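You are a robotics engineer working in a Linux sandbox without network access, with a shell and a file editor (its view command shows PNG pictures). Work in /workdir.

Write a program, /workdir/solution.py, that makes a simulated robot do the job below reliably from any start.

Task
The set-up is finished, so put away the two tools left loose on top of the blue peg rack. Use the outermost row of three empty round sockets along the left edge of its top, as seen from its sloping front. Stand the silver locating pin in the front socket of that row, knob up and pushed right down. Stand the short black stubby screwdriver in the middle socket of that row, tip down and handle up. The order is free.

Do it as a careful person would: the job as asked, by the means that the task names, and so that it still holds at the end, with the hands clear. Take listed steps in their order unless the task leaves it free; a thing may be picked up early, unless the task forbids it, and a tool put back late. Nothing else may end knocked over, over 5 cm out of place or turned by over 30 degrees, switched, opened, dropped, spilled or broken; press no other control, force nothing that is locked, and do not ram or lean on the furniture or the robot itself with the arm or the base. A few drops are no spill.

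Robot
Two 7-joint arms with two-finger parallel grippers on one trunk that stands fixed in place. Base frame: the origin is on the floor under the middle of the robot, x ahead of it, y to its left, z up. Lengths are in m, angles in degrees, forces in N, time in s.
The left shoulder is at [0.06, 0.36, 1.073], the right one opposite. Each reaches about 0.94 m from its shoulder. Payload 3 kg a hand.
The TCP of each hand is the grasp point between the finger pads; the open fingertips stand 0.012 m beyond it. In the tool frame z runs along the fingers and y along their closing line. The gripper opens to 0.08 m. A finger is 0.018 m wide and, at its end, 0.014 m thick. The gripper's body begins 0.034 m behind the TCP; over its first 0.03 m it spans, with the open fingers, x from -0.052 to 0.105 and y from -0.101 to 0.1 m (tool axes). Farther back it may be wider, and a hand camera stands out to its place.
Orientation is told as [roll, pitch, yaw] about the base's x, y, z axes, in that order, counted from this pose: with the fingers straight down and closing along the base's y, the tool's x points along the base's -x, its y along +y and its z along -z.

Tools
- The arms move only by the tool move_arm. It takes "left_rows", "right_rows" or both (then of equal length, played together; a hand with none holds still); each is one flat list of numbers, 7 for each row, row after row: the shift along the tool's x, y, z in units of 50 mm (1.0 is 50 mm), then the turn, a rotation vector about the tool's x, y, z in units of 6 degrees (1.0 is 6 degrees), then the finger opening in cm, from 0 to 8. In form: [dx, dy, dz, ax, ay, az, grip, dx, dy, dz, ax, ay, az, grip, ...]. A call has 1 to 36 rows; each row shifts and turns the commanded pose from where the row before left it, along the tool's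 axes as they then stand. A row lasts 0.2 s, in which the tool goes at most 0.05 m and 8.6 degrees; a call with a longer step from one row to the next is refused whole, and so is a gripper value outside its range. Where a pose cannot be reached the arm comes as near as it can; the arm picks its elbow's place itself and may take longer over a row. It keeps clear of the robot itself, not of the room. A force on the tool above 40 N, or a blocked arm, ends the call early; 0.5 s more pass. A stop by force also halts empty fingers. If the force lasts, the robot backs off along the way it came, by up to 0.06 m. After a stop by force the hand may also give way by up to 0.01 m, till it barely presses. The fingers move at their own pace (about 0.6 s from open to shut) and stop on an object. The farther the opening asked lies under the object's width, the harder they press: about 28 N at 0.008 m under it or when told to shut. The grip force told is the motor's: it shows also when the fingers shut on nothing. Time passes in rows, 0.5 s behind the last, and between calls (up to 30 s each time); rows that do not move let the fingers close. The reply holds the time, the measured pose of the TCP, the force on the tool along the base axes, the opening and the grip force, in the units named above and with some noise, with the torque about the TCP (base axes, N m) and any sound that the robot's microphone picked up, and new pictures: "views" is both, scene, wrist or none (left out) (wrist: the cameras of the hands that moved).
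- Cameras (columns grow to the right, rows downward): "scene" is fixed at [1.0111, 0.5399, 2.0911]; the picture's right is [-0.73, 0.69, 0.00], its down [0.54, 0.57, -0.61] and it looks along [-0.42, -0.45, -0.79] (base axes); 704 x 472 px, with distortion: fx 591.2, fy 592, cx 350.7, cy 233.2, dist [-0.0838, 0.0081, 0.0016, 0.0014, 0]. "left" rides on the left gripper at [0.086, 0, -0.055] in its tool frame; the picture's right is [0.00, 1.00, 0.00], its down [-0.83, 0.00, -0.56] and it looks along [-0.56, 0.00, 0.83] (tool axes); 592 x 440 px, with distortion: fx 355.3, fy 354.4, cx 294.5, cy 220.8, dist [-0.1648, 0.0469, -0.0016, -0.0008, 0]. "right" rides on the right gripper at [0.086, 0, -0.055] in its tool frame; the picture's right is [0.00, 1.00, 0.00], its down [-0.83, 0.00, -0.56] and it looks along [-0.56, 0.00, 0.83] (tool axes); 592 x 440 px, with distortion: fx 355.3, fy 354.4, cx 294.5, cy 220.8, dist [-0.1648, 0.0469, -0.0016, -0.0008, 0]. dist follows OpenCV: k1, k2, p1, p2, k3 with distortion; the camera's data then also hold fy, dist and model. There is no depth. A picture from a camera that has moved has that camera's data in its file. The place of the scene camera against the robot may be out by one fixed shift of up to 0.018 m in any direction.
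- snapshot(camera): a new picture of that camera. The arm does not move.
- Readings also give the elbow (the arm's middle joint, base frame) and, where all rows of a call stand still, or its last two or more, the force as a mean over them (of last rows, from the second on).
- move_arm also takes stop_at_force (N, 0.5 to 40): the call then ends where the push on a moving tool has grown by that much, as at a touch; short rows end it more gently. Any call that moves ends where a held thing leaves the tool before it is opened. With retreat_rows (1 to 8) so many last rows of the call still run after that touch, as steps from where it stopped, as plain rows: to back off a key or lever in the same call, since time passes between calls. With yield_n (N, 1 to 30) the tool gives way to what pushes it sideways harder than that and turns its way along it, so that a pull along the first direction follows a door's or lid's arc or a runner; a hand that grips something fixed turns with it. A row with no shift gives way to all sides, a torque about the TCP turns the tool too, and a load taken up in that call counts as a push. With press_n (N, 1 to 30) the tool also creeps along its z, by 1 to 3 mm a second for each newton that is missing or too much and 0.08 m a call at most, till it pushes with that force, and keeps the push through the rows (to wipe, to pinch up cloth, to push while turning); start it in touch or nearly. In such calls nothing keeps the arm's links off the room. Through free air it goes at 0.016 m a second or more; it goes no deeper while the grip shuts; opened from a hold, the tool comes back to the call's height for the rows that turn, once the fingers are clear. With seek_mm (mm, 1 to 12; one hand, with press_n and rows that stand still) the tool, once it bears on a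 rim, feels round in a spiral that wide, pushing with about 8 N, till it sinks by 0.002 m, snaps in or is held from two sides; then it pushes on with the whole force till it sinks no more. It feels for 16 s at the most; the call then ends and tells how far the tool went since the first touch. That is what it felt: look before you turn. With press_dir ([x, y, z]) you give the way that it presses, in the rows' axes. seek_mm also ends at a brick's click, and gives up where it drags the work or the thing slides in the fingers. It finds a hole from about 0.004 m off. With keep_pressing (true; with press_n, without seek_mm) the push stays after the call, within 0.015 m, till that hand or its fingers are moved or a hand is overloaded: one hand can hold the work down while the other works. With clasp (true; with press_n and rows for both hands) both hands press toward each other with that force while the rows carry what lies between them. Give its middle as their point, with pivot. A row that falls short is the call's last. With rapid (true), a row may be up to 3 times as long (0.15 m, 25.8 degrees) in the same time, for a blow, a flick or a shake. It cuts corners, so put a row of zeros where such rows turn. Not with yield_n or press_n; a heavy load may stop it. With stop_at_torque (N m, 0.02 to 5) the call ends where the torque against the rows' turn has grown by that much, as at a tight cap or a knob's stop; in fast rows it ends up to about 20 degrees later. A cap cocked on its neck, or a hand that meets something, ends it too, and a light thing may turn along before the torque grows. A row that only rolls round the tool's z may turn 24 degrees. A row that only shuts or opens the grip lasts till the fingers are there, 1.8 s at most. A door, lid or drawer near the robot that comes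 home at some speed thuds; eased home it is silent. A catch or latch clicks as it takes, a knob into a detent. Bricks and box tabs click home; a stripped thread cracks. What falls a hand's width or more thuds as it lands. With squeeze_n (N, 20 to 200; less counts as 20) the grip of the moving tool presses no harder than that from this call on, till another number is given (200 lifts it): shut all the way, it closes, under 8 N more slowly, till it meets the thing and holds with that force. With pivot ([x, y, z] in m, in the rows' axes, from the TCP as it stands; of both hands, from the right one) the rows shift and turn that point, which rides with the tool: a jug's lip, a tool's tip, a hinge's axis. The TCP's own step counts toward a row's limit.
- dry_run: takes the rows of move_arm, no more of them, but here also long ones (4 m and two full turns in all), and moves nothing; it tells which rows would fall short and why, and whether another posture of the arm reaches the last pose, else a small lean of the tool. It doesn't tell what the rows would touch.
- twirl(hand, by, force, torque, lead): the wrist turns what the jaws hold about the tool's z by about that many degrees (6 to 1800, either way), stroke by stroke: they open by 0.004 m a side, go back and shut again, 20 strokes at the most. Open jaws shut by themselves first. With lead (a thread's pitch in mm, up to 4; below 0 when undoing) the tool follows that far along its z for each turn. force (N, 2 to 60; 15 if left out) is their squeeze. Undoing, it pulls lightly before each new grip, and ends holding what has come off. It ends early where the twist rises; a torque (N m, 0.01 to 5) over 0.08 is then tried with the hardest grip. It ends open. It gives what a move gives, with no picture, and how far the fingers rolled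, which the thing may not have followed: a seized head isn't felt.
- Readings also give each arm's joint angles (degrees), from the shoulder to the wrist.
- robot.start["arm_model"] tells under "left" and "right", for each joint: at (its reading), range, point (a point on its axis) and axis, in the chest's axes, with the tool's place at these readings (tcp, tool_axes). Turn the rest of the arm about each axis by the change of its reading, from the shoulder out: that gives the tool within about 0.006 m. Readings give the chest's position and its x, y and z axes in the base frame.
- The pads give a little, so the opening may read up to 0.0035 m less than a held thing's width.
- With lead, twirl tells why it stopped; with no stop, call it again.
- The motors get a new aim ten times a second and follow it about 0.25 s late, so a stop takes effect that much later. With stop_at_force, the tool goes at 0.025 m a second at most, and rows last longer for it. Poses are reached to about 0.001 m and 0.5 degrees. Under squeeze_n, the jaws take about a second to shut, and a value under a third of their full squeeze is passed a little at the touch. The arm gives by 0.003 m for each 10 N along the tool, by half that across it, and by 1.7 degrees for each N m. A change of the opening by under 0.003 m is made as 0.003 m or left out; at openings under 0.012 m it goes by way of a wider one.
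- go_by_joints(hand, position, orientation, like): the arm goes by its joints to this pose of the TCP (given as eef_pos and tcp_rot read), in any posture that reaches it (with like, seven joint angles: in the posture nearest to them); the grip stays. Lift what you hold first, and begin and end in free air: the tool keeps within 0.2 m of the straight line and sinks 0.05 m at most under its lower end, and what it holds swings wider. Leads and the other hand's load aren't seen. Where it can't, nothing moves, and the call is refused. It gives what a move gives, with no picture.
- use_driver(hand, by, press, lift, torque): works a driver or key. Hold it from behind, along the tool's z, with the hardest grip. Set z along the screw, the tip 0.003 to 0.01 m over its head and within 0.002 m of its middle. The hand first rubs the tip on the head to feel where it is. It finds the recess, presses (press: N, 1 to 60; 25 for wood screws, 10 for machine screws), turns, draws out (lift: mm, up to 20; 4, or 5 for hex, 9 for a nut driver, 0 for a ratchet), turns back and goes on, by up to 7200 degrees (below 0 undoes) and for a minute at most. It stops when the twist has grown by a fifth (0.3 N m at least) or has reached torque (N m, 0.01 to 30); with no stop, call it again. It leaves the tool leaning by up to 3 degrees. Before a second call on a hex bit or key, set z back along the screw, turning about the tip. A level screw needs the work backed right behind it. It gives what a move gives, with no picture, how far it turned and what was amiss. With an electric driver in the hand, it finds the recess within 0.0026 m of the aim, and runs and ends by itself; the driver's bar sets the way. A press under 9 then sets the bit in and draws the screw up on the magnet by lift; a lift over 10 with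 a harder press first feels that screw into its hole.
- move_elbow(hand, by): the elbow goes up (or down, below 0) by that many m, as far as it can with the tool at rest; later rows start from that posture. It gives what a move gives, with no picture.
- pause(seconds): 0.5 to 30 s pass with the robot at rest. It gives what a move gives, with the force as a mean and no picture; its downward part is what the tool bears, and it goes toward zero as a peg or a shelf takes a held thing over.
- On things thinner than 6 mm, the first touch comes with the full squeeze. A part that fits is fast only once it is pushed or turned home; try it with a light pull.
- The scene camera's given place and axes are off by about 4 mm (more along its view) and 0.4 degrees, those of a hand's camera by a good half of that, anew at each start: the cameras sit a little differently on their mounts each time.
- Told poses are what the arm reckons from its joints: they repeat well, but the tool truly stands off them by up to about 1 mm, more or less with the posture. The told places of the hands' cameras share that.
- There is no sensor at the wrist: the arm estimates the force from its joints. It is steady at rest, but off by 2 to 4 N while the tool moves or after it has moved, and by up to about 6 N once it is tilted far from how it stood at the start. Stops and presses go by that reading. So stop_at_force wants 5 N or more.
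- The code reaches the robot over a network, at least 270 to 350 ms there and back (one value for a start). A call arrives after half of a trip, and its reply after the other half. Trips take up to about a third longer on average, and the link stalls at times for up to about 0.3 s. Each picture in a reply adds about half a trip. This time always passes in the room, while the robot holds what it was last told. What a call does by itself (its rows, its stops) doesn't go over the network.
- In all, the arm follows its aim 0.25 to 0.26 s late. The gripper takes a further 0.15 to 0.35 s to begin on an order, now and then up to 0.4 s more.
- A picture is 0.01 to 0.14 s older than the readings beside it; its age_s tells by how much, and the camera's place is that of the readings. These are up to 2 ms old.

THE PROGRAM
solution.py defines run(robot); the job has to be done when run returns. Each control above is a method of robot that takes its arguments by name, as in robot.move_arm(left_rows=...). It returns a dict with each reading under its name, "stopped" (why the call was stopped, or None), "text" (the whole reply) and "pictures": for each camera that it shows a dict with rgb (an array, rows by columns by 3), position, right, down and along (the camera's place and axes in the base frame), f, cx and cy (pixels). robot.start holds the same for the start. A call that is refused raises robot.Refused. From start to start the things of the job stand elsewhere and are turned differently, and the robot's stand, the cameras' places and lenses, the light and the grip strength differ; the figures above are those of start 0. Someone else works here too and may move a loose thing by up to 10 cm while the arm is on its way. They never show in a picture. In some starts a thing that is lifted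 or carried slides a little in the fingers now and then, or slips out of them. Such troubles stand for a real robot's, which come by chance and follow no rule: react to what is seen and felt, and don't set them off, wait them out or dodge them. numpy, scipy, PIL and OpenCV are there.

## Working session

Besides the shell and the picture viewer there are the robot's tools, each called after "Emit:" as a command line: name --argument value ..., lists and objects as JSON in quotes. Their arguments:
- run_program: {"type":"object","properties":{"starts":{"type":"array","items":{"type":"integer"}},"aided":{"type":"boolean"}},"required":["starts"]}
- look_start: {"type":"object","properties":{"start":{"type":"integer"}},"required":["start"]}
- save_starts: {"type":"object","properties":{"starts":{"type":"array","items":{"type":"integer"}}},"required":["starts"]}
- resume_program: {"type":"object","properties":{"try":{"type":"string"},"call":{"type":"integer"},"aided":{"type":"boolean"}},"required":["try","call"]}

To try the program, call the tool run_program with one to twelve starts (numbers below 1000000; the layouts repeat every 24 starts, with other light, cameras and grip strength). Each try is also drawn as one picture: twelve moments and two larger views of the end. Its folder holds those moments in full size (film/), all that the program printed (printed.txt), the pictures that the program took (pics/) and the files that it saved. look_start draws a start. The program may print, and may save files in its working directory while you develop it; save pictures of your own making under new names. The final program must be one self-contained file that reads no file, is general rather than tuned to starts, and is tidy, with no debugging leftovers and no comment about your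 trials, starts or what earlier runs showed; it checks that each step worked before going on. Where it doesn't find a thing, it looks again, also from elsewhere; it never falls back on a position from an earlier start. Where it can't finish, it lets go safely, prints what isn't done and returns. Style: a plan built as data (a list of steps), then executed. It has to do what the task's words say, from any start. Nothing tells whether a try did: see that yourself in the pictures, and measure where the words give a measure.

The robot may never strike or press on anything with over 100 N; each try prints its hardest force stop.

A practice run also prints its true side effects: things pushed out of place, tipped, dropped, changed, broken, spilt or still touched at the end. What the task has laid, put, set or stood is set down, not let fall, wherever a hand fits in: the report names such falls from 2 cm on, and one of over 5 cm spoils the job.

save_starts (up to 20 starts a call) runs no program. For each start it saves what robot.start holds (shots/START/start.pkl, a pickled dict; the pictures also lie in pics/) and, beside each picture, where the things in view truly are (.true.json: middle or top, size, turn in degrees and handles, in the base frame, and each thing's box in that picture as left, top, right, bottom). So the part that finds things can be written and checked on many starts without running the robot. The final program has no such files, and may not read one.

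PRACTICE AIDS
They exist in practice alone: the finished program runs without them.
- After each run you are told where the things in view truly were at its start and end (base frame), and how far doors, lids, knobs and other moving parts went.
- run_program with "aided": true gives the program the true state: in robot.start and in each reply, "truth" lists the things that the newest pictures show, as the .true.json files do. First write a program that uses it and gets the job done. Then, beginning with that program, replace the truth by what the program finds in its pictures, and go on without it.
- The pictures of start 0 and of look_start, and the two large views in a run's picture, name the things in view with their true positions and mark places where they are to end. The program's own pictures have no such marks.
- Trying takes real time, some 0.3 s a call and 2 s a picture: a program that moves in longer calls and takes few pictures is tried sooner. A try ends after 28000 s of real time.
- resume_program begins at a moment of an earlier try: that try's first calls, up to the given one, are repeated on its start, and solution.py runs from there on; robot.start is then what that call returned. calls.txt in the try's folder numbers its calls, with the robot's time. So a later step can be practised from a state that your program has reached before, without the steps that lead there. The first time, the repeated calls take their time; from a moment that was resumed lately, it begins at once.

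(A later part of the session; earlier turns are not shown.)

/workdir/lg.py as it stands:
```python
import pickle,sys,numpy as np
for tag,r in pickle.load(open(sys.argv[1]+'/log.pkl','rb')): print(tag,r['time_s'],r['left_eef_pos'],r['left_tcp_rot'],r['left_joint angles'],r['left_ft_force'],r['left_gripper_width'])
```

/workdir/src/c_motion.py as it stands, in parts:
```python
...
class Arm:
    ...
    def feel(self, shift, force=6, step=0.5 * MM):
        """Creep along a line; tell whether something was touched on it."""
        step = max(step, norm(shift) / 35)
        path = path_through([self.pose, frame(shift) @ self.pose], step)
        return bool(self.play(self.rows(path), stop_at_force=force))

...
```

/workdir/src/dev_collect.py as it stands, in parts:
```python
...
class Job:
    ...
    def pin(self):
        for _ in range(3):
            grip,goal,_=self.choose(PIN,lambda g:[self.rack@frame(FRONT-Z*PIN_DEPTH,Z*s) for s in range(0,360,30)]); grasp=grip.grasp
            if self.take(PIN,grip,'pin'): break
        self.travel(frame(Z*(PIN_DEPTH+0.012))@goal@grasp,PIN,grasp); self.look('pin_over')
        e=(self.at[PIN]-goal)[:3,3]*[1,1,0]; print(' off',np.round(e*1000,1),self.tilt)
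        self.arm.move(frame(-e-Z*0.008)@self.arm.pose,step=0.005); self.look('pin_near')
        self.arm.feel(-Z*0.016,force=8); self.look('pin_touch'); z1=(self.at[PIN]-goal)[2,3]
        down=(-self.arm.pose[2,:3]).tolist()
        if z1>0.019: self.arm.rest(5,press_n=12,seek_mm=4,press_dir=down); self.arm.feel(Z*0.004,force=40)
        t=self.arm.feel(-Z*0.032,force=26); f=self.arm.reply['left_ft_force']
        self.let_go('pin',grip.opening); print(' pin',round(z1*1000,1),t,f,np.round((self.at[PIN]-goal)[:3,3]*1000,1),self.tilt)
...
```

Emit:
run_program --starts '[26,5,33,19,38,3,10,28]' --aided true

```text
start 26: the program ran to its end; ended at 58 s after 27 calls; force stops 0; side effects: none; picture: runs/026_start26/film.png
truly, at the start (base frame, m): aluminium locating pin middle [0.725, 0.228, 1.084], turned -7.0 degrees; front end socket top [0.701, 0.2, 1.024], turned -90.0 degrees; stubby screwdriver middle [0.854, 0.193, 1.066], turned -158.0 degrees; centre end socket top [0.801, 0.2, 1.024], turned -90.0 degrees; black tube clamp screw middle [0.574, -0.095, 1.334], turned to 0.0 degrees (shut -360.0, open 4860.0); black tube clamp screw middle [0.559, -0.016, 1.33], turned to 0.0 degrees (shut -540.0, open 4680.0); black tube clamp screw middle [0.567, -0.205, 1.331], turned to 0.0 degrees (shut -630.0, open 4590.0); black tube clamp head middle [0.578, -0.098, 1.197], turned to -0.0 degrees (shut -169.0, open 171.0); black tube clamp head middle [0.567, -0.023, 1.194], turned to -0.0 degrees (shut -166.0, open 174.0); black tube clamp screw middle [0.568, -0.292, 1.329], turned to 0.0 degrees (shut -810.0, open 4410.0); black tube clamp head middle [0.572, -0.204, 1.196], turned to 0.0 degrees (shut -170.0, open 170.0); black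 tube clamp pad middle [0.58, -0.099, 1.158], slid to 0.0 (shut -0.005, open 0.054); black tube clamp pad middle [0.57, -0.025, 1.154], slid to 0.0 (shut -0.007, open 0.053); black tube clamp pad middle [0.574, -0.204, 1.155], slid to 0.0 (shut -0.008, open 0.052); black tube clamp head middle [0.572, -0.297, 1.196], turned to -0.0 degrees (shut -168.0, open 172.0); black tube clamp pad middle [0.574, -0.299, 1.153], slid to 0.0 (shut -0.01, open 0.05)
truly, at the end (base frame, m): aluminium locating pin middle [0.701, 0.2, 1.06], turned -8.0 degrees; front end socket top [0.701, 0.2, 1.024], turned -90.0 degrees; stubby screwdriver middle [0.854, 0.193, 1.066], turned -158.0 degrees; centre end socket top [0.801, 0.2, 1.024], turned -90.0 degrees; locking bolt head middle [0.701, 0.1, 1.097], turned to -0.0 degrees (shut 0.0, open 360.0); locking bolt middle [0.701, 0.1, 1.051], turned -60.0 degrees; locking bolt head middle [0.801, 0.1, 1.097], turned to -0.0 degrees (shut 0.0, open 360.0); locking bolt middle [0.801, 0.1, 1.051], turned -60.0 degrees; black tube clamp screw middle [0.574, -0.095, 1.334], turned to 0.0 degrees (shut -360.0, open 4860.0); black tube clamp screw middle [0.559, -0.016, 1.33], turned to 0.0 degrees (shut -540.0, open 4680.0); black tube clamp middle [0.696, -0.001, 1.124], turned -80.0 degrees; slotted bar stop middle [0.596, 0.2, 0.932], turned -179.0 degrees; black tube clamp screw middle [0.567, -0.205, 1.331], turned to 0.0 degrees (shut -630.0, open 4590.0); slotted bar stop middle [0.573, 0.2, 0.94], turned -180.0 degrees; black tube clamp arm middle [0.694, -0.001, 1.201], slid to 0.0 (shut -0.083, open 0.087); locking bolt head middle [0.801, 0.0, 1.097], turned to -0.0 degrees (shut 0.0, open 360.0)
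truly, parts that move: black tube clamp screw turns from -360 (shut) to 4860 (open) degrees: 0 at the start, 0 to 0 on the way, 0 at the end; black tube clamp screw turns from -540 (shut) to 4680 (open) degrees: 0 at the start, 0 to 0 on the way, 0 at the end; black tube clamp screw turns from -630 (shut) to 4590 (open) degrees: 0 at the start, 0 to 0 on the way, 0 at the end; black tube clamp head turns from -169 (shut) to 171 (open) degrees: -0 at the start, -0 to -0 on the way, -0 at the end; black tube clamp head turns from -166 (shut) to 174 (open) degrees: -0 at the start, -0 to -0 on the way, -0 at the end; black tube clamp screw turns from -810 (shut) to 4410 (open) degrees: 0 at the start, 0 to 0 on the way, 0 at the end; black tube clamp head turns from -170 (shut) to 170 (open) degrees: 0 at the start, 0 to 0 on the way, 0 at the end; black tube clamp pad slides from -5 (shut) to 54 (open) mm: 0 at the start, 0 to 0 on the way, 0 at the end
pin cost 0.0 pick [  -0.    0. -120.] 0.885 put [  -0.    0. -120.] 0.851 along 42 jaws 54 at [0. 0.] 0
 width 0.032 39.1
 off [0. 0. 0.] 0
SETBACK the hand has not got where it was sent

start 5: the program ran to its end; ended at 62 s after 27 calls; force stops 0; side effects: none; picture: runs/026_start5/film.png
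truly, at the start (base frame, m): aluminium locating pin middle [0.771, 0.098, 1.084], turned -111.0 degrees; front end socket top [0.701, 0.1, 1.024], turned -90.0 degrees; stubby screwdriver middle [0.85, 0.108, 1.066], turned 103.0 degrees; centre end socket top [0.801, 0.1, 1.024], turned -90.0 degrees; black tube clamp screw middle [0.559, -0.116, 1.33], turned to 0.0 degrees (shut -540.0, open 4680.0); black tube clamp screw middle [0.574, -0.195, 1.334], turned to 0.0 degrees (shut -360.0, open 4860.0); black tube clamp head middle [0.567, -0.123, 1.194], turned to -0.0 degrees (shut -166.0, open 174.0); black tube clamp screw middle [0.567, -0.305, 1.331], turned to 0.0 degrees (shut -630.0, open 4590.0); black tube clamp head middle [0.578, -0.198, 1.197], turned to -0.0 degrees (shut -169.0, open 171.0); black tube clamp pad middle [0.57, -0.125, 1.154], slid to 0.0 (shut -0.007, open 0.053); black tube clamp pad middle [0.58, -0.199, 1.158], slid to 0.0 (shut -0.005, open 0.054); black tube clamp head middle [0.572, -0.304, 1.196], turned to 0.0 degrees (shut -170.0, open 170.0); black tube clamp arm middle [0.694, -0.101, 1.201], slid to 0.0 (shut -0.083, open 0.087); black tube clamp screw middle [0.568, -0.391, 1.329], turned to 0.0 degrees (shut -810.0, open 4410.0); black tube clamp arm middle [0.707, -0.2, 1.201], slid to 0.0 (shut -0.073, open 0.097); black tube clamp pad middle [0.574, -0.304, 1.155], slid to 0.0 (shut -0.008, open 0.052)
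truly, at the end (base frame, m): aluminium locating pin middle [0.701, 0.1, 1.06], turned -51.0 degrees; front end socket top [0.701, 0.1, 1.024], turned -90.0 degrees; stubby screwdriver middle [0.85, 0.108, 1.066], turned 103.0 degrees; centre end socket top [0.801, 0.1, 1.024], turned -90.0 degrees; locking bolt head middle [0.701, 0.0, 1.097], turned to -0.0 degrees (shut 0.0, open 360.0); black tube clamp screw middle [0.559, -0.116, 1.33], turned to 0.0 degrees (shut -540.0, open 4680.0); locking bolt middle [0.701, 0.0, 1.051], turned -60.0 degrees; black tube clamp screw middle [0.574, -0.195, 1.334], turned to 0.0 degrees (shut -360.0, open 4860.0); locking bolt head middle [0.801, 0.0, 1.097], turned to -0.0 degrees (shut 0.0, open 360.0); locking bolt middle [0.801, 0.0, 1.051], turned -60.0 degrees; black tube clamp middle [0.696, -0.101, 1.124], turned -80.0 degrees; slotted bar stop middle [0.596, 0.1, 0.932], turned -179.0 degrees; slotted bar stop middle [0.573, 0.1, 0.94], turned -180.0 degrees; black tube clamp head middle [0.567, -0.123, 1.194], turned to -0.0 degrees (shut -166.0, open 174.0); black tube clamp arm middle [0.694, -0.101, 1.201], slid to 0.0 (shut -0.083, open 0.087); black tube clamp screw middle [0.567, -0.305, 1.331], turned to 0.0 degrees (shut -630.0, open 4590.0)
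truly, parts that move: black tube clamp screw turns from -540 (shut) to 4680 (open) degrees: 0 at the start, 0 to 0 on the way, 0 at the end; black tube clamp screw turns from -360 (shut) to 4860 (open) degrees: 0 at the start, 0 to 0 on the way, 0 at the end; black tube clamp head turns from -166 (shut) to 174 (open) degrees: -0 at the start, -0 to -0 on the way, -0 at the end; black tube clamp screw turns from -630 (shut) to 4590 (open) degrees: 0 at the start, 0 to 0 on the way, 0 at the end; black tube clamp head turns from -169 (shut) to 171 (open) degrees: -0 at the start, -0 to -0 on the way, -0 at the end; black tube clamp pad slides from -7 (shut) to 53 (open) mm: 0 at the start, 0 to 0 on the way, 0 at the end; black tube clamp pad slides from -5 (shut) to 54 (open) mm: 0 at the start, 0 to 0 on the way, 0 at the end; black tube clamp head turns from -170 (shut) to 170 (open) degrees: 0 at the start, 0 to 0 on the way, 0 at the end
pin cost 0.66 pick [ -5. -11. -22.] 0.924 put [  7. -10.  38.] 0.859 along 42 jaws 54 at [0. 0.] 0
 width 0.0319 38.2
 off [0. 0. 0.] 0
SETBACK the hand has not got where it was sent

start 33: the program ran to its end; ended at 58 s after 27 calls; force stops 0; side effects: none; picture: runs/026_start33/film.png
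truly, at the start (base frame, m): aluminium locating pin middle [0.811, 0.051, 1.084], turned -122.0 degrees; front end socket top [0.651, 0.15, 1.024], turned -90.0 degrees; stubby screwdriver middle [0.813, 0.164, 1.066], turned -37.0 degrees; centre end socket top [0.751, 0.15, 1.024], turned -90.0 degrees; black tube clamp screw middle [0.524, -0.145, 1.334], turned to 0.0 degrees (shut -360.0, open 4860.0); black tube clamp screw middle [0.509, -0.066, 1.33], turned to 0.0 degrees (shut -540.0, open 4680.0); black tube clamp screw middle [0.517, -0.255, 1.331], turned to 0.0 degrees (shut -630.0, open 4590.0); black tube clamp screw middle [0.518, -0.341, 1.329], turned to 0.0 degrees (shut -810.0, open 4410.0); black tube clamp head middle [0.528, -0.148, 1.197], turned to -0.0 degrees (shut -169.0, open 171.0); black tube clamp head middle [0.517, -0.073, 1.194], turned to -0.0 degrees (shut -166.0, open 174.0); black tube clamp head middle [0.522, -0.254, 1.196], turned to 0.0 degrees (shut -170.0, open 170.0); black tube clamp pad middle [0.53, -0.149, 1.158], slid to 0.0 (shut -0.005, open 0.054); black tube clamp pad middle [0.52, -0.075, 1.154], slid to 0.0 (shut -0.007, open 0.053); black tube clamp pad middle [0.524, -0.254, 1.155], slid to 0.0 (shut -0.008, open 0.052); black tube clamp arm middle [0.657, -0.15, 1.201], slid to 0.0 (shut -0.073, open 0.097); black tube clamp head middle [0.522, -0.347, 1.196], turned to -0.0 degrees (shut -168.0, open 172.0)
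truly, at the end (base frame, m): aluminium locating pin middle [0.651, 0.15, 1.06], turned -122.0 degrees; front end socket top [0.651, 0.15, 1.024], turned -90.0 degrees; stubby screwdriver middle [0.813, 0.164, 1.066], turned -37.0 degrees; centre end socket top [0.751, 0.15, 1.024], turned -90.0 degrees; black tube clamp screw middle [0.524, -0.145, 1.334], turned to 0.0 degrees (shut -360.0, open 4860.0); black tube clamp screw middle [0.509, -0.066, 1.33], turned to 0.0 degrees (shut -540.0, open 4680.0); locking bolt head middle [0.651, 0.05, 1.097], turned to -0.0 degrees (shut 0.0, open 360.0); black tube clamp screw middle [0.517, -0.255, 1.331], turned to 0.0 degrees (shut -630.0, open 4590.0); locking bolt middle [0.651, 0.05, 1.051], turned -60.0 degrees; locking bolt head middle [0.751, 0.05, 1.097], turned to -0.0 degrees (shut 0.0, open 360.0); locking bolt middle [0.751, 0.05, 1.051], turned -60.0 degrees; slotted bar stop middle [0.546, 0.15, 0.932], turned -179.0 degrees; black tube clamp screw middle [0.518, -0.341, 1.329], turned to 0.0 degrees (shut -810.0, open 4410.0); black tube clamp head middle [0.528, -0.148, 1.197], turned to -0.0 degrees (shut -169.0, open 171.0); slotted bar stop middle [0.523, 0.15, 0.94], turned -180.0 degrees; black tube clamp head middle [0.517, -0.073, 1.194], turned to -0.0 degrees (shut -166.0, open 174.0)
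truly, parts that move: black tube clamp screw turns from -360 (shut) to 4860 (open) degrees: 0 at the start, 0 to 0 on the way, 0 at the end; black tube clamp screw turns from -540 (shut) to 4680 (open) degrees: 0 at the start, 0 to 0 on the way, 0 at the end; black tube clamp screw turns from -630 (shut) to 4590 (open) degrees: 0 at the start, 0 to 0 on the way, 0 at the end; black tube clamp screw turns from -810 (shut) to 4410 (open) degrees: 0 at the start, 0 to 0 on the way, 0 at the end; black tube clamp head turns from -169 (shut) to 171 (open) degrees: -0 at the start, -0 to -0 on the way, -0 at the end; black tube clamp head turns from -166 (shut) to 174 (open) degrees: -0 at the start, -0 to -0 on the way, -0 at the end; black tube clamp head turns from -170 (shut) to 170 (open) degrees: 0 at the start, 0 to 0 on the way, 0 at the end; black tube clamp pad slides from -5 (shut) to 54 (open) mm: 0 at the start, 0 to 0 on the way, 0 at the end
pin cost 2.44 pick [-22. -29. -38.] 0.896 put [-22. -29. -38.] 0.641 along 60 jaws 54 at [0. 0.] 0
 width 0.0328 43.2
 off [0. 0. 0.] 0
SETBACK the hand has not got where it was sent

start 19: the program ran to its end; ended at 66 s after 29 calls; force stops 0; side effects: none; picture: runs/026_start19/film.png
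truly, at the start (base frame, m): aluminium locating pin middle [0.686, 0.128, 1.084], turned -110.0 degrees; front end socket top [0.651, 0.1, 1.024], turned -90.0 degrees; stubby screwdriver middle [0.706, 0.061, 1.066], turned -8.0 degrees; centre end socket top [0.751, 0.1, 1.024], turned -90.0 degrees; black tube clamp screw middle [0.509, -0.116, 1.33], turned to 0.0 degrees (shut -540.0, open 4680.0); black tube clamp screw middle [0.524, -0.195, 1.334], turned to 0.0 degrees (shut -360.0, open 4860.0); black tube clamp screw middle [0.517, -0.305, 1.331], turned to 0.0 degrees (shut -630.0, open 4590.0); black tube clamp head middle [0.517, -0.123, 1.194], turned to -0.0 degrees (shut -166.0, open 174.0); black tube clamp head middle [0.528, -0.198, 1.197], turned to -0.0 degrees (shut -169.0, open 171.0); black tube clamp pad middle [0.53, -0.199, 1.158], slid to 0.0 (shut -0.005, open 0.054); black tube clamp pad middle [0.52, -0.125, 1.154], slid to 0.0 (shut -0.007, open 0.053); black tube clamp head middle [0.522, -0.304, 1.196], turned to 0.0 degrees (shut -170.0, open 170.0); black tube clamp screw middle [0.518, -0.391, 1.329], turned to 0.0 degrees (shut -810.0, open 4410.0); black tube clamp arm middle [0.644, -0.101, 1.201], slid to 0.0 (shut -0.083, open 0.087); black tube clamp arm middle [0.657, -0.2, 1.201], slid to 0.0 (shut -0.073, open 0.097); black tube clamp pad middle [0.524, -0.304, 1.155], slid to 0.0 (shut -0.008, open 0.052)
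truly, at the end (base frame, m): aluminium locating pin middle [0.651, 0.099, 1.061], turned -52.0 degrees; front end socket top [0.651, 0.1, 1.024], turned -90.0 degrees; stubby screwdriver middle [0.706, 0.061, 1.066], turned -8.0 degrees; centre end socket top [0.751, 0.1, 1.024], turned -90.0 degrees; black tube clamp screw middle [0.509, -0.116, 1.33], turned to 0.0 degrees (shut -540.0, open 4680.0); black tube clamp screw middle [0.524, -0.195, 1.334], turned to 0.0 degrees (shut -360.0, open 4860.0); locking bolt head middle [0.651, 0.0, 1.097], turned to -0.0 degrees (shut 0.0, open 360.0); locking bolt middle [0.651, 0.0, 1.051], turned -60.0 degrees; locking bolt head middle [0.751, 0.0, 1.097], turned to -0.0 degrees (shut 0.0, open 360.0); locking bolt middle [0.751, 0.0, 1.051], turned -60.0 degrees; black tube clamp screw middle [0.517, -0.305, 1.331], turned to 0.0 degrees (shut -630.0, open 4590.0); black tube clamp head middle [0.517, -0.123, 1.194], turned to -0.0 degrees (shut -166.0, open 174.0); black tube clamp head middle [0.528, -0.198, 1.197], turned to -0.0 degrees (shut -169.0, open 171.0); black tube clamp middle [0.646, -0.101, 1.124], turned -80.0 degrees; black tube clamp arm middle [0.644, -0.101, 1.201], slid to 0.0 (shut -0.083, open 0.087); slotted bar stop middle [0.546, 0.1, 0.932], turned -179.0 degrees
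truly, parts that move: black tube clamp screw turns from -540 (shut) to 4680 (open) degrees: 0 at the start, 0 to 0 on the way, 0 at the end; black tube clamp screw turns from -360 (shut) to 4860 (open) degrees: 0 at the start, 0 to 0 on the way, 0 at the end; black tube clamp screw turns from -630 (shut) to 4590 (open) degrees: 0 at the start, 0 to 0 on the way, 0 at the end; black tube clamp head turns from -166 (shut) to 174 (open) degrees: -0 at the start, -0 to -0 on the way, -0 at the end; black tube clamp head turns from -169 (shut) to 171 (open) degrees: -0 at the start, -0 to -0 on the way, -0 at the end; black tube clamp pad slides from -5 (shut) to 54 (open) mm: 0 at the start, 0 to 0 on the way, 0 at the end; black tube clamp pad slides from -7 (shut) to 53 (open) mm: 0 at the start, 0 to 0 on the way, 0 at the end; black tube clamp head turns from -170 (shut) to 170 (open) degrees: 0 at the start, 0 to 0 on the way, 0 at the end
pin cost 0.0 pick [  -0.    0. -120.] 0.872 put [ -0.  -0. -60.] 0.832 along 42 jaws 54 at [0. 0.] 0
 width 0.0316 34.5
 off [0. 3. 0.] 3
SETBACK the hand has not got where it was sent

start 38: the program ran to its end; ended at 156 s after 74 calls; force stops 0; side effects: none; picture: runs/026_start38/film.png
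truly, at the start (base frame, m): aluminium locating pin middle [0.704, 0.181, 1.084], turned -168.0 degrees; front end socket top [0.601, 0.15, 1.024], turned -90.0 degrees; stubby screwdriver middle [0.761, 0.069, 1.066], turned 87.0 degrees; centre end socket top [0.701, 0.15, 1.024], turned -90.0 degrees; black tube clamp screw middle [0.459, -0.066, 1.33], turned to 0.0 degrees (shut -540.0, open 4680.0); black tube clamp screw middle [0.474, -0.145, 1.334], turned to 0.0 degrees (shut -360.0, open 4860.0); black tube clamp screw middle [0.467, -0.255, 1.331], turned to 0.0 degrees (shut -630.0, open 4590.0); black tube clamp head middle [0.467, -0.073, 1.194], turned to -0.0 degrees (shut -166.0, open 174.0); black tube clamp head middle [0.478, -0.148, 1.197], turned to -0.0 degrees (shut -169.0, open 171.0); black tube clamp pad middle [0.47, -0.075, 1.154], slid to 0.0 (shut -0.007, open 0.053); black tube clamp pad middle [0.48, -0.149, 1.158], slid to 0.0 (shut -0.005, open 0.054); black tube clamp head middle [0.472, -0.254, 1.196], turned to 0.0 degrees (shut -170.0, open 170.0); black tube clamp screw middle [0.468, -0.341, 1.329], turned to 0.0 degrees (shut -810.0, open 4410.0); black tube clamp arm middle [0.594, -0.051, 1.201], slid to 0.0 (shut -0.083, open 0.087); black tube clamp arm middle [0.607, -0.15, 1.201], slid to 0.0 (shut -0.073, open 0.097); black tube clamp pad middle [0.474, -0.254, 1.155], slid to 0.0 (shut -0.008, open 0.052)
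truly, at the end (base frame, m): aluminium locating pin middle [0.601, 0.15, 1.06], turned -167.0 degrees; front end socket top [0.601, 0.15, 1.024], turned -90.0 degrees; stubby screwdriver middle [0.701, 0.115, 1.066], turned 94.0 degrees; centre end socket top [0.701, 0.15, 1.024], turned -90.0 degrees; black tube clamp screw middle [0.459, -0.066, 1.33], turned to 0.0 degrees (shut -540.0, open 4680.0); black tube clamp screw middle [0.474, -0.145, 1.334], turned to 0.0 degrees (shut -360.0, open 4860.0); locking bolt head middle [0.701, 0.05, 1.097], turned to -0.0 degrees (shut 0.0, open 360.0); locking bolt head middle [0.601, 0.05, 1.097], turned to -0.0 degrees (shut 0.0, open 360.0); locking bolt middle [0.701, 0.05, 1.051], turned -60.0 degrees; locking bolt middle [0.601, 0.05, 1.051], turned -60.0 degrees; black tube clamp screw middle [0.467, -0.255, 1.331], turned to 0.0 degrees (shut -630.0, open 4590.0); black tube clamp head middle [0.467, -0.073, 1.194], turned to -0.0 degrees (shut -166.0, open 174.0); black tube clamp head middle [0.478, -0.148, 1.197], turned to -0.0 degrees (shut -169.0, open 171.0); locking bolt head middle [0.701, -0.05, 1.097], turned to -0.0 degrees (shut 0.0, open 360.0); black tube clamp pad middle [0.47, -0.075, 1.154], slid to 0.0 (shut -0.007, open 0.053); black tube clamp middle [0.596, -0.051, 1.124], turned -80.0 degrees
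truly, parts that move: black tube clamp screw turns from -540 (shut) to 4680 (open) degrees: 0 at the start, 0 to 0 on the way, 0 at the end; black tube clamp screw turns from -360 (shut) to 4860 (open) degrees: 0 at the start, 0 to 0 on the way, 0 at the end; black tube clamp screw turns from -630 (shut) to 4590 (open) degrees: 0 at the start, 0 to 0 on the way, 0 at the end; black tube clamp head turns from -166 (shut) to 174 (open) degrees: -0 at the start, -0 to -0 on the way, -0 at the end; black tube clamp head turns from -169 (shut) to 171 (open) degrees: -0 at the start, -0 to -0 on the way, -0 at the end; black tube clamp pad slides from -7 (shut) to 53 (open) mm: 0 at the start, 0 to 0 on the way, 0 at the end; black tube clamp pad slides from -5 (shut) to 54 (open) mm: 0 at the start, 0 to 0 on the way, 0 at the end; black tube clamp head turns from -170 (shut) to 170 (open) degrees: 0 at the start, 0 to 0 on the way, 0 at the end
pin cost 0.0 pick [  -0.    0. -120.] 0.873 put [  -0.    0. -120.] 0.747 along 42 jaws 54 at [0. 0.] 0
 width 0.0318 42.6
 off [0. 0. 0.] 0
 pin 16.5 True [-0.6, 1.3, 2.7] [ 0.   0.  -1.5] 0
screwdriver cost 6.41 pick [  0.  -7. -92.] 0.933 put [ 1.  7. 81.] 0.874 along 22 jaws 27 at [70. 22.] 80
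 width 0.0052 43.2
 touch True [ 0.9  0.1 -0.7]
screwdriver cost 0.54 pick [-40.   6.  81.] 0.794 put [-35. -23. -61.] 0.699 along 74 jaws 56 at [86. -8.] -150
 width 0.0354 43.1
 sd [  0. -35.  16.] 22 94.0

start 3: the program ran to its end; ended at 64 s after 27 calls; force stops 0; side effects: none; picture: runs/026_start3/film.png
truly, at the start (base frame, m): aluminium locating pin middle [0.853, 0.182, 1.084], turned -124.0 degrees; front end socket top [0.701, 0.15, 1.024], turned -90.0 degrees; stubby screwdriver middle [0.767, 0.166, 1.066], turned -77.0 degrees; centre end socket top [0.801, 0.15, 1.024], turned -90.0 degrees; black tube clamp screw middle [0.559, -0.066, 1.33], turned to 0.0 degrees (shut -540.0, open 4680.0); black tube clamp screw middle [0.574, -0.145, 1.334], turned to 0.0 degrees (shut -360.0, open 4860.0); black tube clamp head middle [0.567, -0.073, 1.194], turned to -0.0 degrees (shut -166.0, open 174.0); black tube clamp head middle [0.578, -0.148, 1.197], turned to -0.0 degrees (shut -169.0, open 171.0); black tube clamp screw middle [0.567, -0.255, 1.331], turned to 0.0 degrees (shut -630.0, open 4590.0); black tube clamp pad middle [0.57, -0.075, 1.154], slid to 0.0 (shut -0.007, open 0.053); black tube clamp pad middle [0.58, -0.149, 1.158], slid to 0.0 (shut -0.005, open 0.054); black tube clamp head middle [0.572, -0.254, 1.196], turned to 0.0 degrees (shut -170.0, open 170.0); black tube clamp arm middle [0.694, -0.051, 1.201], slid to 0.0 (shut -0.083, open 0.087); black tube clamp pad middle [0.574, -0.254, 1.155], slid to 0.0 (shut -0.008, open 0.052); black tube clamp arm middle [0.707, -0.15, 1.201], slid to 0.0 (shut -0.073, open 0.097); black tube clamp screw middle [0.568, -0.341, 1.329], turned to 0.0 degrees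 (shut -810.0, open 4410.0)
truly, at the end (base frame, m): aluminium locating pin middle [0.701, 0.15, 1.06], turned -64.0 degrees; front end socket top [0.701, 0.15, 1.024], turned -90.0 degrees; stubby screwdriver middle [0.767, 0.166, 1.066], turned -77.0 degrees; centre end socket top [0.801, 0.15, 1.024], turned -90.0 degrees; black tube clamp screw middle [0.559, -0.066, 1.33], turned to 0.0 degrees (shut -540.0, open 4680.0); locking bolt head middle [0.701, 0.05, 1.097], turned to -0.0 degrees (shut 0.0, open 360.0); locking bolt middle [0.701, 0.05, 1.051], turned -60.0 degrees; black tube clamp screw middle [0.574, -0.145, 1.334], turned to 0.0 degrees (shut -360.0, open 4860.0); locking bolt head middle [0.801, 0.05, 1.097], turned to -0.0 degrees (shut 0.0, open 360.0); locking bolt middle [0.801, 0.05, 1.051], turned -60.0 degrees; black tube clamp head middle [0.567, -0.073, 1.194], turned to -0.0 degrees (shut -166.0, open 174.0); black tube clamp middle [0.696, -0.051, 1.124], turned -80.0 degrees; black tube clamp head middle [0.578, -0.148, 1.197], turned to -0.0 degrees (shut -169.0, open 171.0); slotted bar stop middle [0.596, 0.15, 0.932], turned -179.0 degrees; slotted bar stop middle [0.573, 0.15, 0.94], turned -180.0 degrees; black tube clamp screw middle [0.567, -0.255, 1.331], turned to 0.0 degrees (shut -630.0, open 4590.0)
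truly, parts that move: black tube clamp screw turns from -540 (shut) to 4680 (open) degrees: 0 at the start, 0 to 0 on the way, 0 at the end; black tube clamp screw turns from -360 (shut) to 4860 (open) degrees: 0 at the start, 0 to 0 on the way, 0 at the end; black tube clamp head turns from -166 (shut) to 174 (open) degrees: -0 at the start, -0 to -0 on the way, -0 at the end; black tube clamp head turns from -169 (shut) to 171 (open) degrees: -0 at the start, -0 to -0 on the way, -0 at the end; black tube clamp screw turns from -630 (shut) to 4590 (open) degrees: 0 at the start, 0 to 0 on the way, 0 at the end; black tube clamp pad slides from -7 (shut) to 53 (open) mm: 0 at the start, 0 to 0 on the way, 0 at the end; black tube clamp pad slides from -5 (shut) to 54 (open) mm: 0 at the start, 0 to 0 on the way, 0 at the end; black tube clamp head turns from -170 (shut) to 170 (open) degrees: 0 at the start, 0 to 0 on the way, 0 at the end
pin cost 1.25 pick [ -6. -23. -15.] 0.937 put [ 17. -17.  45.] 0.812 along 42 jaws 54 at [0. 0.] 0
 width 0.0318 38.9
 off [ 0. -1.  0.] 0
SETBACK the hand has not got where it was sent

start 10: the program ran to its end; ended at 64 s after 27 calls; force stops 0; side effects: none; picture: runs/026_start10/film.png
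truly, at the start (base frame, m): aluminium locating pin middle [0.812, 0.177, 1.084], turned 101.0 degrees; front end socket top [0.651, 0.15, 1.024], turned -90.0 degrees; stubby screwdriver middle [0.691, 0.153, 1.066], turned -95.0 degrees; centre end socket top [0.751, 0.15, 1.024], turned -90.0 degrees; black tube clamp screw middle [0.509, -0.066, 1.33], turned to 0.0 degrees (shut -540.0, open 4680.0); black tube clamp screw middle [0.524, -0.145, 1.334], turned to 0.0 degrees (shut -360.0, open 4860.0); black tube clamp head middle [0.517, -0.073, 1.194], turned to -0.0 degrees (shut -166.0, open 174.0); black tube clamp head middle [0.528, -0.148, 1.197], turned to -0.0 degrees (shut -169.0, open 171.0); black tube clamp screw middle [0.517, -0.255, 1.331], turned to 0.0 degrees (shut -630.0, open 4590.0); black tube clamp pad middle [0.52, -0.075, 1.154], slid to 0.0 (shut -0.007, open 0.053); black tube clamp pad middle [0.53, -0.149, 1.158], slid to 0.0 (shut -0.005, open 0.054); black tube clamp head middle [0.522, -0.254, 1.196], turned to 0.0 degrees (shut -170.0, open 170.0); black tube clamp arm middle [0.644, -0.051, 1.201], slid to 0.0 (shut -0.083, open 0.087); black tube clamp pad middle [0.524, -0.254, 1.155], slid to 0.0 (shut -0.008, open 0.052); black tube clamp screw middle [0.518, -0.341, 1.329], turned to 0.0 degrees (shut -810.0, open 4410.0); black tube clamp arm middle [0.657, -0.15, 1.201], slid to 0.0 (shut -0.073, open 0.097)
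truly, at the end (base frame, m): aluminium locating pin middle [0.652, 0.15, 1.06], turned -18.0 degrees; front end socket top [0.651, 0.15, 1.024], turned -90.0 degrees; stubby screwdriver middle [0.691, 0.153, 1.066], turned -95.0 degrees; centre end socket top [0.751, 0.15, 1.024], turned -90.0 degrees; black tube clamp screw middle [0.509, -0.066, 1.33], turned to 0.0 degrees (shut -540.0, open 4680.0); locking bolt head middle [0.651, 0.05, 1.097], turned to -0.0 degrees (shut 0.0, open 360.0); locking bolt middle [0.651, 0.05, 1.051], turned -60.0 degrees; locking bolt head middle [0.751, 0.05, 1.097], turned to -0.0 degrees (shut 0.0, open 360.0); black tube clamp screw middle [0.524, -0.145, 1.334], turned to 0.0 degrees (shut -360.0, open 4860.0); locking bolt middle [0.751, 0.05, 1.051], turned -60.0 degrees; black tube clamp head middle [0.517, -0.073, 1.194], turned to -0.0 degrees (shut -166.0, open 174.0); slotted bar stop middle [0.546, 0.15, 0.932], turned -179.0 degrees; black tube clamp head middle [0.528, -0.148, 1.197], turned to -0.0 degrees (shut -169.0, open 171.0); black tube clamp middle [0.646, -0.051, 1.124], turned -80.0 degrees; black tube clamp screw middle [0.517, -0.255, 1.331], turned to 0.0 degrees (shut -630.0, open 4590.0); slotted bar stop middle [0.523, 0.15, 0.94], turned -180.0 degrees
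truly, parts that move: black tube clamp screw turns from -540 (shut) to 4680 (open) degrees: 0 at the start, 0 to 0 on the way, 0 at the end; black tube clamp screw turns from -360 (shut) to 4860 (open) degrees: 0 at the start, 0 to 0 on the way, 0 at the end; black tube clamp head turns from -166 (shut) to 174 (open) degrees: -0 at the start, -0 to -0 on the way, -0 at the end; black tube clamp head turns from -169 (shut) to 171 (open) degrees: -0 at the start, -0 to -0 on the way, -0 at the end; black tube clamp screw turns from -630 (shut) to 4590 (open) degrees: 0 at the start, 0 to 0 on the way, 0 at the end; black tube clamp pad slides from -7 (shut) to 53 (open) mm: 0 at the start, 0 to 0 on the way, 0 at the end; black tube clamp pad slides from -5 (shut) to 54 (open) mm: 0 at the start, 0 to 0 on the way, 0 at the end; black tube clamp head turns from -170 (shut) to 170 (open) degrees: 0 at the start, 0 to 0 on the way, 0 at the end
pin cost 1.71 pick [-15. -19. -38.] 0.896 put [  -9.   22. -158.] 0.904 along 42 jaws 54 at [0. 0.] 0
 width 0.032 31.7
 off [-1. -1.  0.] 0
SETBACK the hand has not got where it was sent

start 28: the program ran to its end; ended at 168 s after 77 calls; force stops 0; side effects: none; picture: runs/026_start28/film.png
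truly, at the start (base frame, m): aluminium locating pin middle [0.646, 0.205, 1.084], turned 153.0 degrees; front end socket top [0.601, 0.2, 1.024], turned -90.0 degrees; stubby screwdriver middle [0.744, 0.19, 1.066], turned 38.0 degrees; centre end socket top [0.701, 0.2, 1.024], turned -90.0 degrees; black tube clamp screw middle [0.459, -0.016, 1.33], turned to 0.0 degrees (shut -540.0, open 4680.0); black tube clamp screw middle [0.474, -0.095, 1.334], turned to 0.0 degrees (shut -360.0, open 4860.0); black tube clamp head middle [0.467, -0.023, 1.194], turned to -0.0 degrees (shut -166.0, open 174.0); black tube clamp head middle [0.478, -0.098, 1.197], turned to -0.0 degrees (shut -169.0, open 171.0); black tube clamp screw middle [0.467, -0.205, 1.331], turned to 0.0 degrees (shut -630.0, open 4590.0); black tube clamp pad middle [0.47, -0.025, 1.154], slid to 0.0 (shut -0.007, open 0.053); black tube clamp pad middle [0.48, -0.099, 1.158], slid to 0.0 (shut -0.005, open 0.054); black tube clamp head middle [0.472, -0.204, 1.196], turned to 0.0 degrees (shut -170.0, open 170.0); black tube clamp pad middle [0.474, -0.204, 1.155], slid to 0.0 (shut -0.008, open 0.052); black tube clamp screw middle [0.468, -0.291, 1.329], turned to 0.0 degrees (shut -810.0, open 4410.0); black tube clamp arm middle [0.594, -0.001, 1.201], slid to 0.0 (shut -0.083, open 0.087); black tube clamp head middle [0.472, -0.297, 1.196], turned to -0.0 degrees (shut -168.0, open 172.0)
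truly, at the end (base frame, m): aluminium locating pin middle [0.602, 0.201, 1.061], turned 159.0 degrees; front end socket top [0.601, 0.2, 1.024], turned -90.0 degrees; stubby screwdriver middle [0.702, 0.165, 1.066], turned 90.0 degrees; centre end socket top [0.701, 0.2, 1.024], turned -90.0 degrees; black tube clamp screw middle [0.459, -0.016, 1.33], turned to 0.0 degrees (shut -540.0, open 4680.0); locking bolt head middle [0.701, 0.1, 1.097], turned to -0.0 degrees (shut 0.0, open 360.0); locking bolt head middle [0.601, 0.1, 1.097], turned to -0.0 degrees (shut 0.0, open 360.0); black tube clamp screw middle [0.474, -0.095, 1.334], turned to 0.0 degrees (shut -360.0, open 4860.0); locking bolt middle [0.701, 0.1, 1.051], turned -60.0 degrees; locking bolt middle [0.601, 0.1, 1.051], turned -60.0 degrees; black tube clamp head middle [0.467, -0.023, 1.194], turned to -0.0 degrees (shut -166.0, open 174.0); black tube clamp head middle [0.478, -0.098, 1.197], turned to -0.0 degrees (shut -169.0, open 171.0); black tube clamp screw middle [0.467, -0.205, 1.331], turned to 0.0 degrees (shut -630.0, open 4590.0); black tube clamp pad middle [0.47, -0.025, 1.154], slid to 0.0 (shut -0.007, open 0.053); black tube clamp pad middle [0.48, -0.099, 1.158], slid to 0.0 (shut -0.005, open 0.054); locking bolt head middle [0.701, 0.0, 1.097], turned to -0.0 degrees (shut 0.0, open 360.0)
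truly, parts that move: black tube clamp screw turns from -540 (shut) to 4680 (open) degrees: 0 at the start, 0 to 0 on the way, 0 at the end; black tube clamp screw turns from -360 (shut) to 4860 (open) degrees: 0 at the start, 0 to 0 on the way, 0 at the end; black tube clamp head turns from -166 (shut) to 174 (open) degrees: -0 at the start, -0 to -0 on the way, -0 at the end; black tube clamp head turns from -169 (shut) to 171 (open) degrees: -0 at the start, -0 to -0 on the way, -0 at the end; black tube clamp screw turns from -630 (shut) to 4590 (open) degrees: 0 at the start, 0 to 0 on the way, 0 at the end; black tube clamp pad slides from -7 (shut) to 53 (open) mm: 0 at the start, 0 to 0 on the way, 0 at the end; black tube clamp pad slides from -5 (shut) to 54 (open) mm: 0 at the start, 0 to 0 on the way, 0 at the end; black tube clamp head turns from -170 (shut) to 170 (open) degrees: 0 at the start, 0 to 0 on the way, 0 at the end
pin cost 0.0 pick [  -0.    0. -120.] 0.792 put [  -0.    0. -120.] 0.726 along 42 jaws 54 at [0. 0.] 0
 width 0.0319 27.9
 off [-1. -1.  0.] 0
 pin 21.5 True [-3.7, 1.1, -0.2] [ 1.   1.  -0.5] 4
screwdriver cost 3.24 pick [   0.   -0. -142.] 0.885 put [-1.  0. 60.] 0.806 along 74 jaws 56 at [70. 22.] 60
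 width 0.035 27.2
 touch True [ 0.1 -0.4  0. ]
screwdriver cost 0.24 pick [-35.  21.  59.] 0.872 put [-35. -23. -61.] 0.689 along 74 jaws 56 at [86. -8.] -150
 width 0.0355 28.1
 sd [  1. -35.  16.] 22 90.0
```

```bash
cd /workdir && for s in 26 5 38 28; do python3 lg.py runs/026_start$s | grep -E 'pin_(touch|open|away)|setback' | cut -d' ' -f1-8,16-20; done; tail -n 8 runs/026_start26/calls.txt
```

```text
pin_touch 42.3 [0.7012, 0.2001, 1.0877] [0.1, 0.2, -120.4] [0.3, 0.6, 0.0] 0.032
pin_open 53.7 [0.7016, 0.2001, 1.0683] [0.4, 0.3, -120.4] [0.3, 0.4, 1.8] 0.0536
setback 57.2 [0.701, 0.2002, 1.1103] [-0.1, 0.4, -120.4] [0.8, -0.3, 0.1] 0.0536
pin_touch 47.3 [0.701, 0.1, 1.0875] [0.0, -11.8, 37.2] [-0.8, -0.4, 0.6] 0.0319
pin_open 58.4 [0.7015, 0.0999, 1.0677] [-0.4, -12.1, 37.4] [-1.0, -0.3, -0.4] 0.054
setback 61.9 [0.6915, 0.0934, 1.1082] [0.1, -11.9, 37.3] [-0.7, 0.7, 0.5] 0.054
pin_touch 42.0 [0.6013, 0.1498, 1.086] [0.0, -0.1, -119.7] [-0.8, 0.5, 1.5] 0.0318
pin_open 53.2 [0.6012, 0.1495, 1.068] [0.0, -0.1, -119.7] [-1.0, 1.2, 1.9] 0.0538
pin_away 56.8 [0.6011, 0.1497, 1.1224] [0.0, -0.1, -119.7] [-0.5, 0.9, 0.7] 0.0538
pin_touch 39.8 [0.6017, 0.2, 1.0914] [0.1, -0.2, -120.2] [-0.1, -0.5, -1.5] 0.0319
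pin_open 63.6 [0.6026, 0.2012, 1.0663] [-0.7, -0.4, -120.7] [0.7, 0.6, 0.3] 0.0537
pin_away 67.1 [0.6049, 0.2006, 1.1204] [-0.7, -0.4, -120.7] [-0.2, -0.4, -0.1] 0.0537
20 34.9 s move_arm
21 41.1 s move_arm
22 42.3 s move_arm
23 50.6 s move_arm
24 52.4 s move_arm
25 53.7 s move_arm
26 55.9 s move_arm
27 57.2 s move_arm
```

View /workdir/runs/026_start28/film.png

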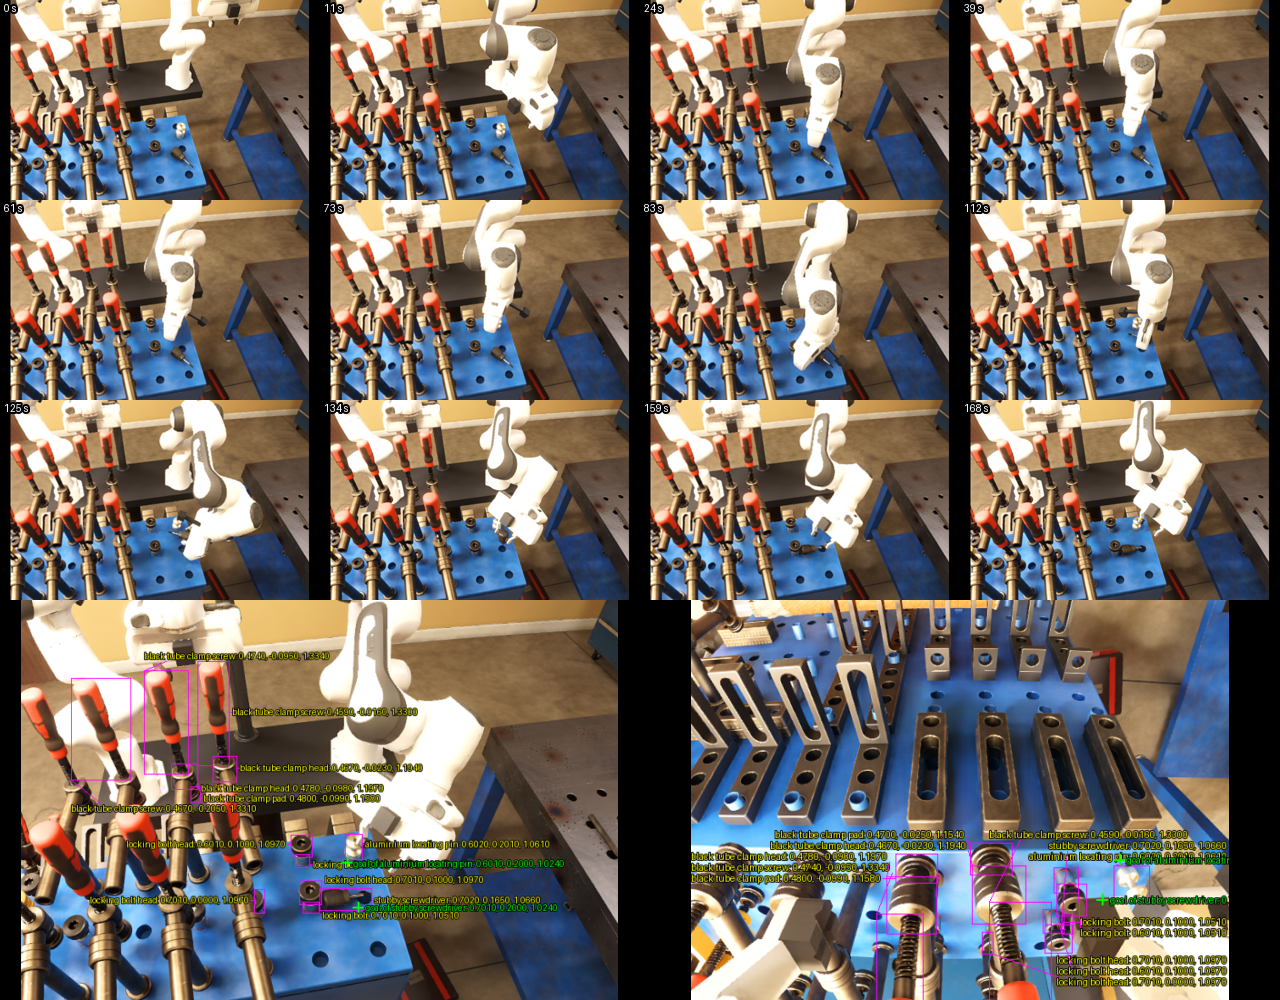

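```bash
cd /workdir && python3 - <<'E'
s=open('/workdir/src/dev_collect.py').read()
s=s.replace("self.arm.feel(-Z*0.032,force=26)","self.arm.feel(-Z*0.045,force=26)")
open('/workdir/src/dev_collect.py','w').write(s)
E
cat > logs.py <<'E'
import pickle,glob,numpy as np,cv2
def load(run): return pickle.load(open(f'runs/{run}/log.pkl','rb'))
def pic(run,tag,cam='left',k=0): return [r for t,r in load(run) if t==tag][k]['pictures'][cam]
def sheet(ims,cols,out,scale=1):
    h=max(i.shape[0] for i in ims); w=max(i.shape[1] for i in ims); rows=-(-len(ims)//cols)
    m=np.zeros((rows*h,cols*w,3),np.uint8)
    for k,i in enumerate(ims):
        if i.ndim==2: i=np.dstack([i]*3)
        m[k//cols*h:k//cols*h+i.shape[0],k%cols*w:k%cols*w+i.shape[1]]=i
    if scale!=1: m=cv2.resize(m,None,fx=scale,fy=scale,interpolation=cv2.INTER_AREA if scale<1 else cv2.INTER_CUBIC)
    cv2.imwrite(out,m[...,::-1])
E
python3 - <<'E'
from logs import *
ims=[]
for s in (26,5,33,19,38,3,10,28):
    L=dict(load(f'026_start{s}')); ims+=[L['survey0']['pictures']['left']['rgb'],L['survey1']['pictures']['left']['rgb']]
sheet(ims,4,'m.png',0.75)
E
```

```text
(no output)
```

View /workdir/m.png

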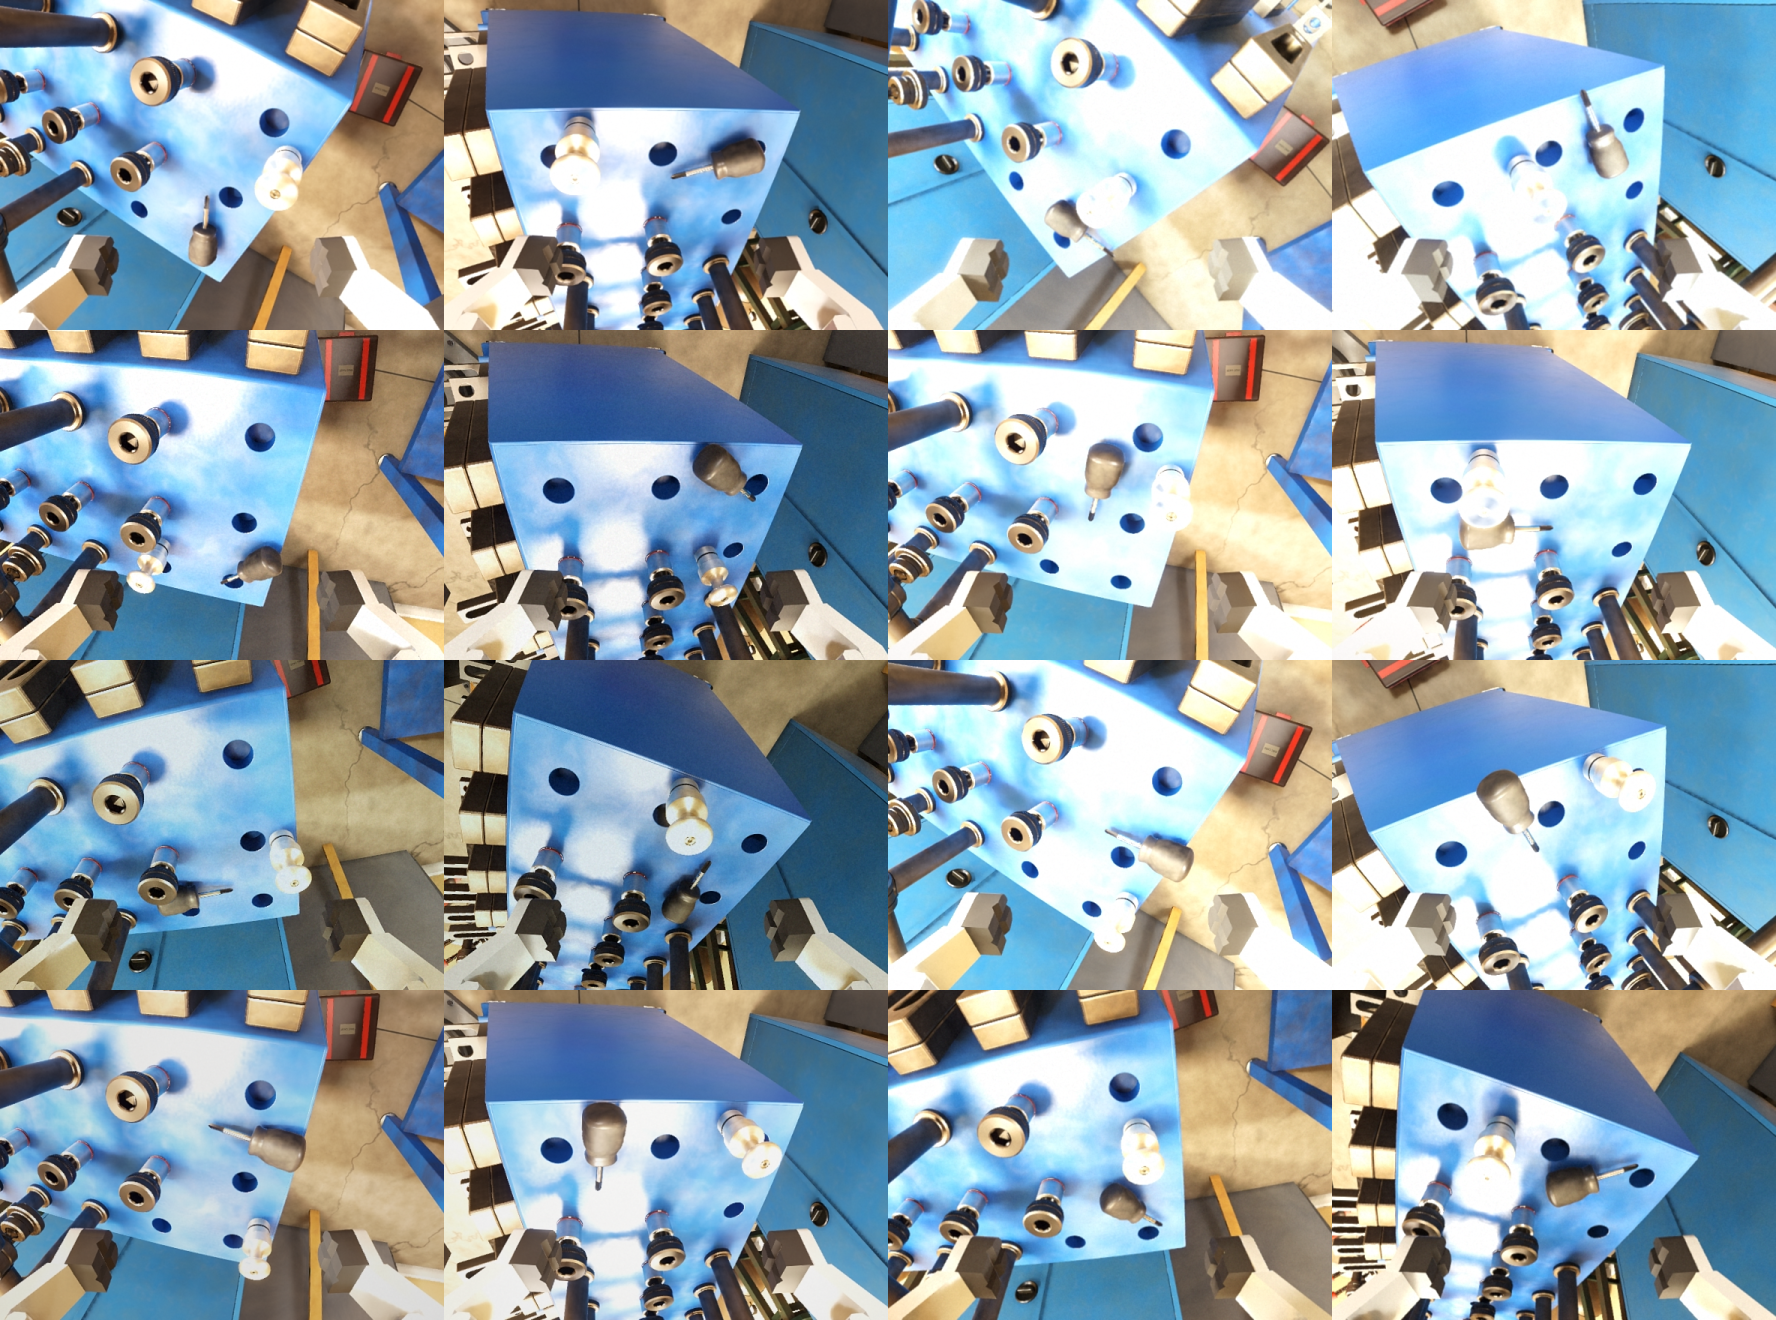

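```bash
cd /workdir && python3 - <<'E'
from logs import *
ims=[]
for s in (5,33,19,3):
    L=dict(load(f'026_start{s}')); ims+=[L[t]['pictures']['left']['rgb'] for t in ('pin_pre','pin_held','pin_over','setback')]
sheet(ims,4,'m.png',0.75)
E
```

```text
(no output)
```

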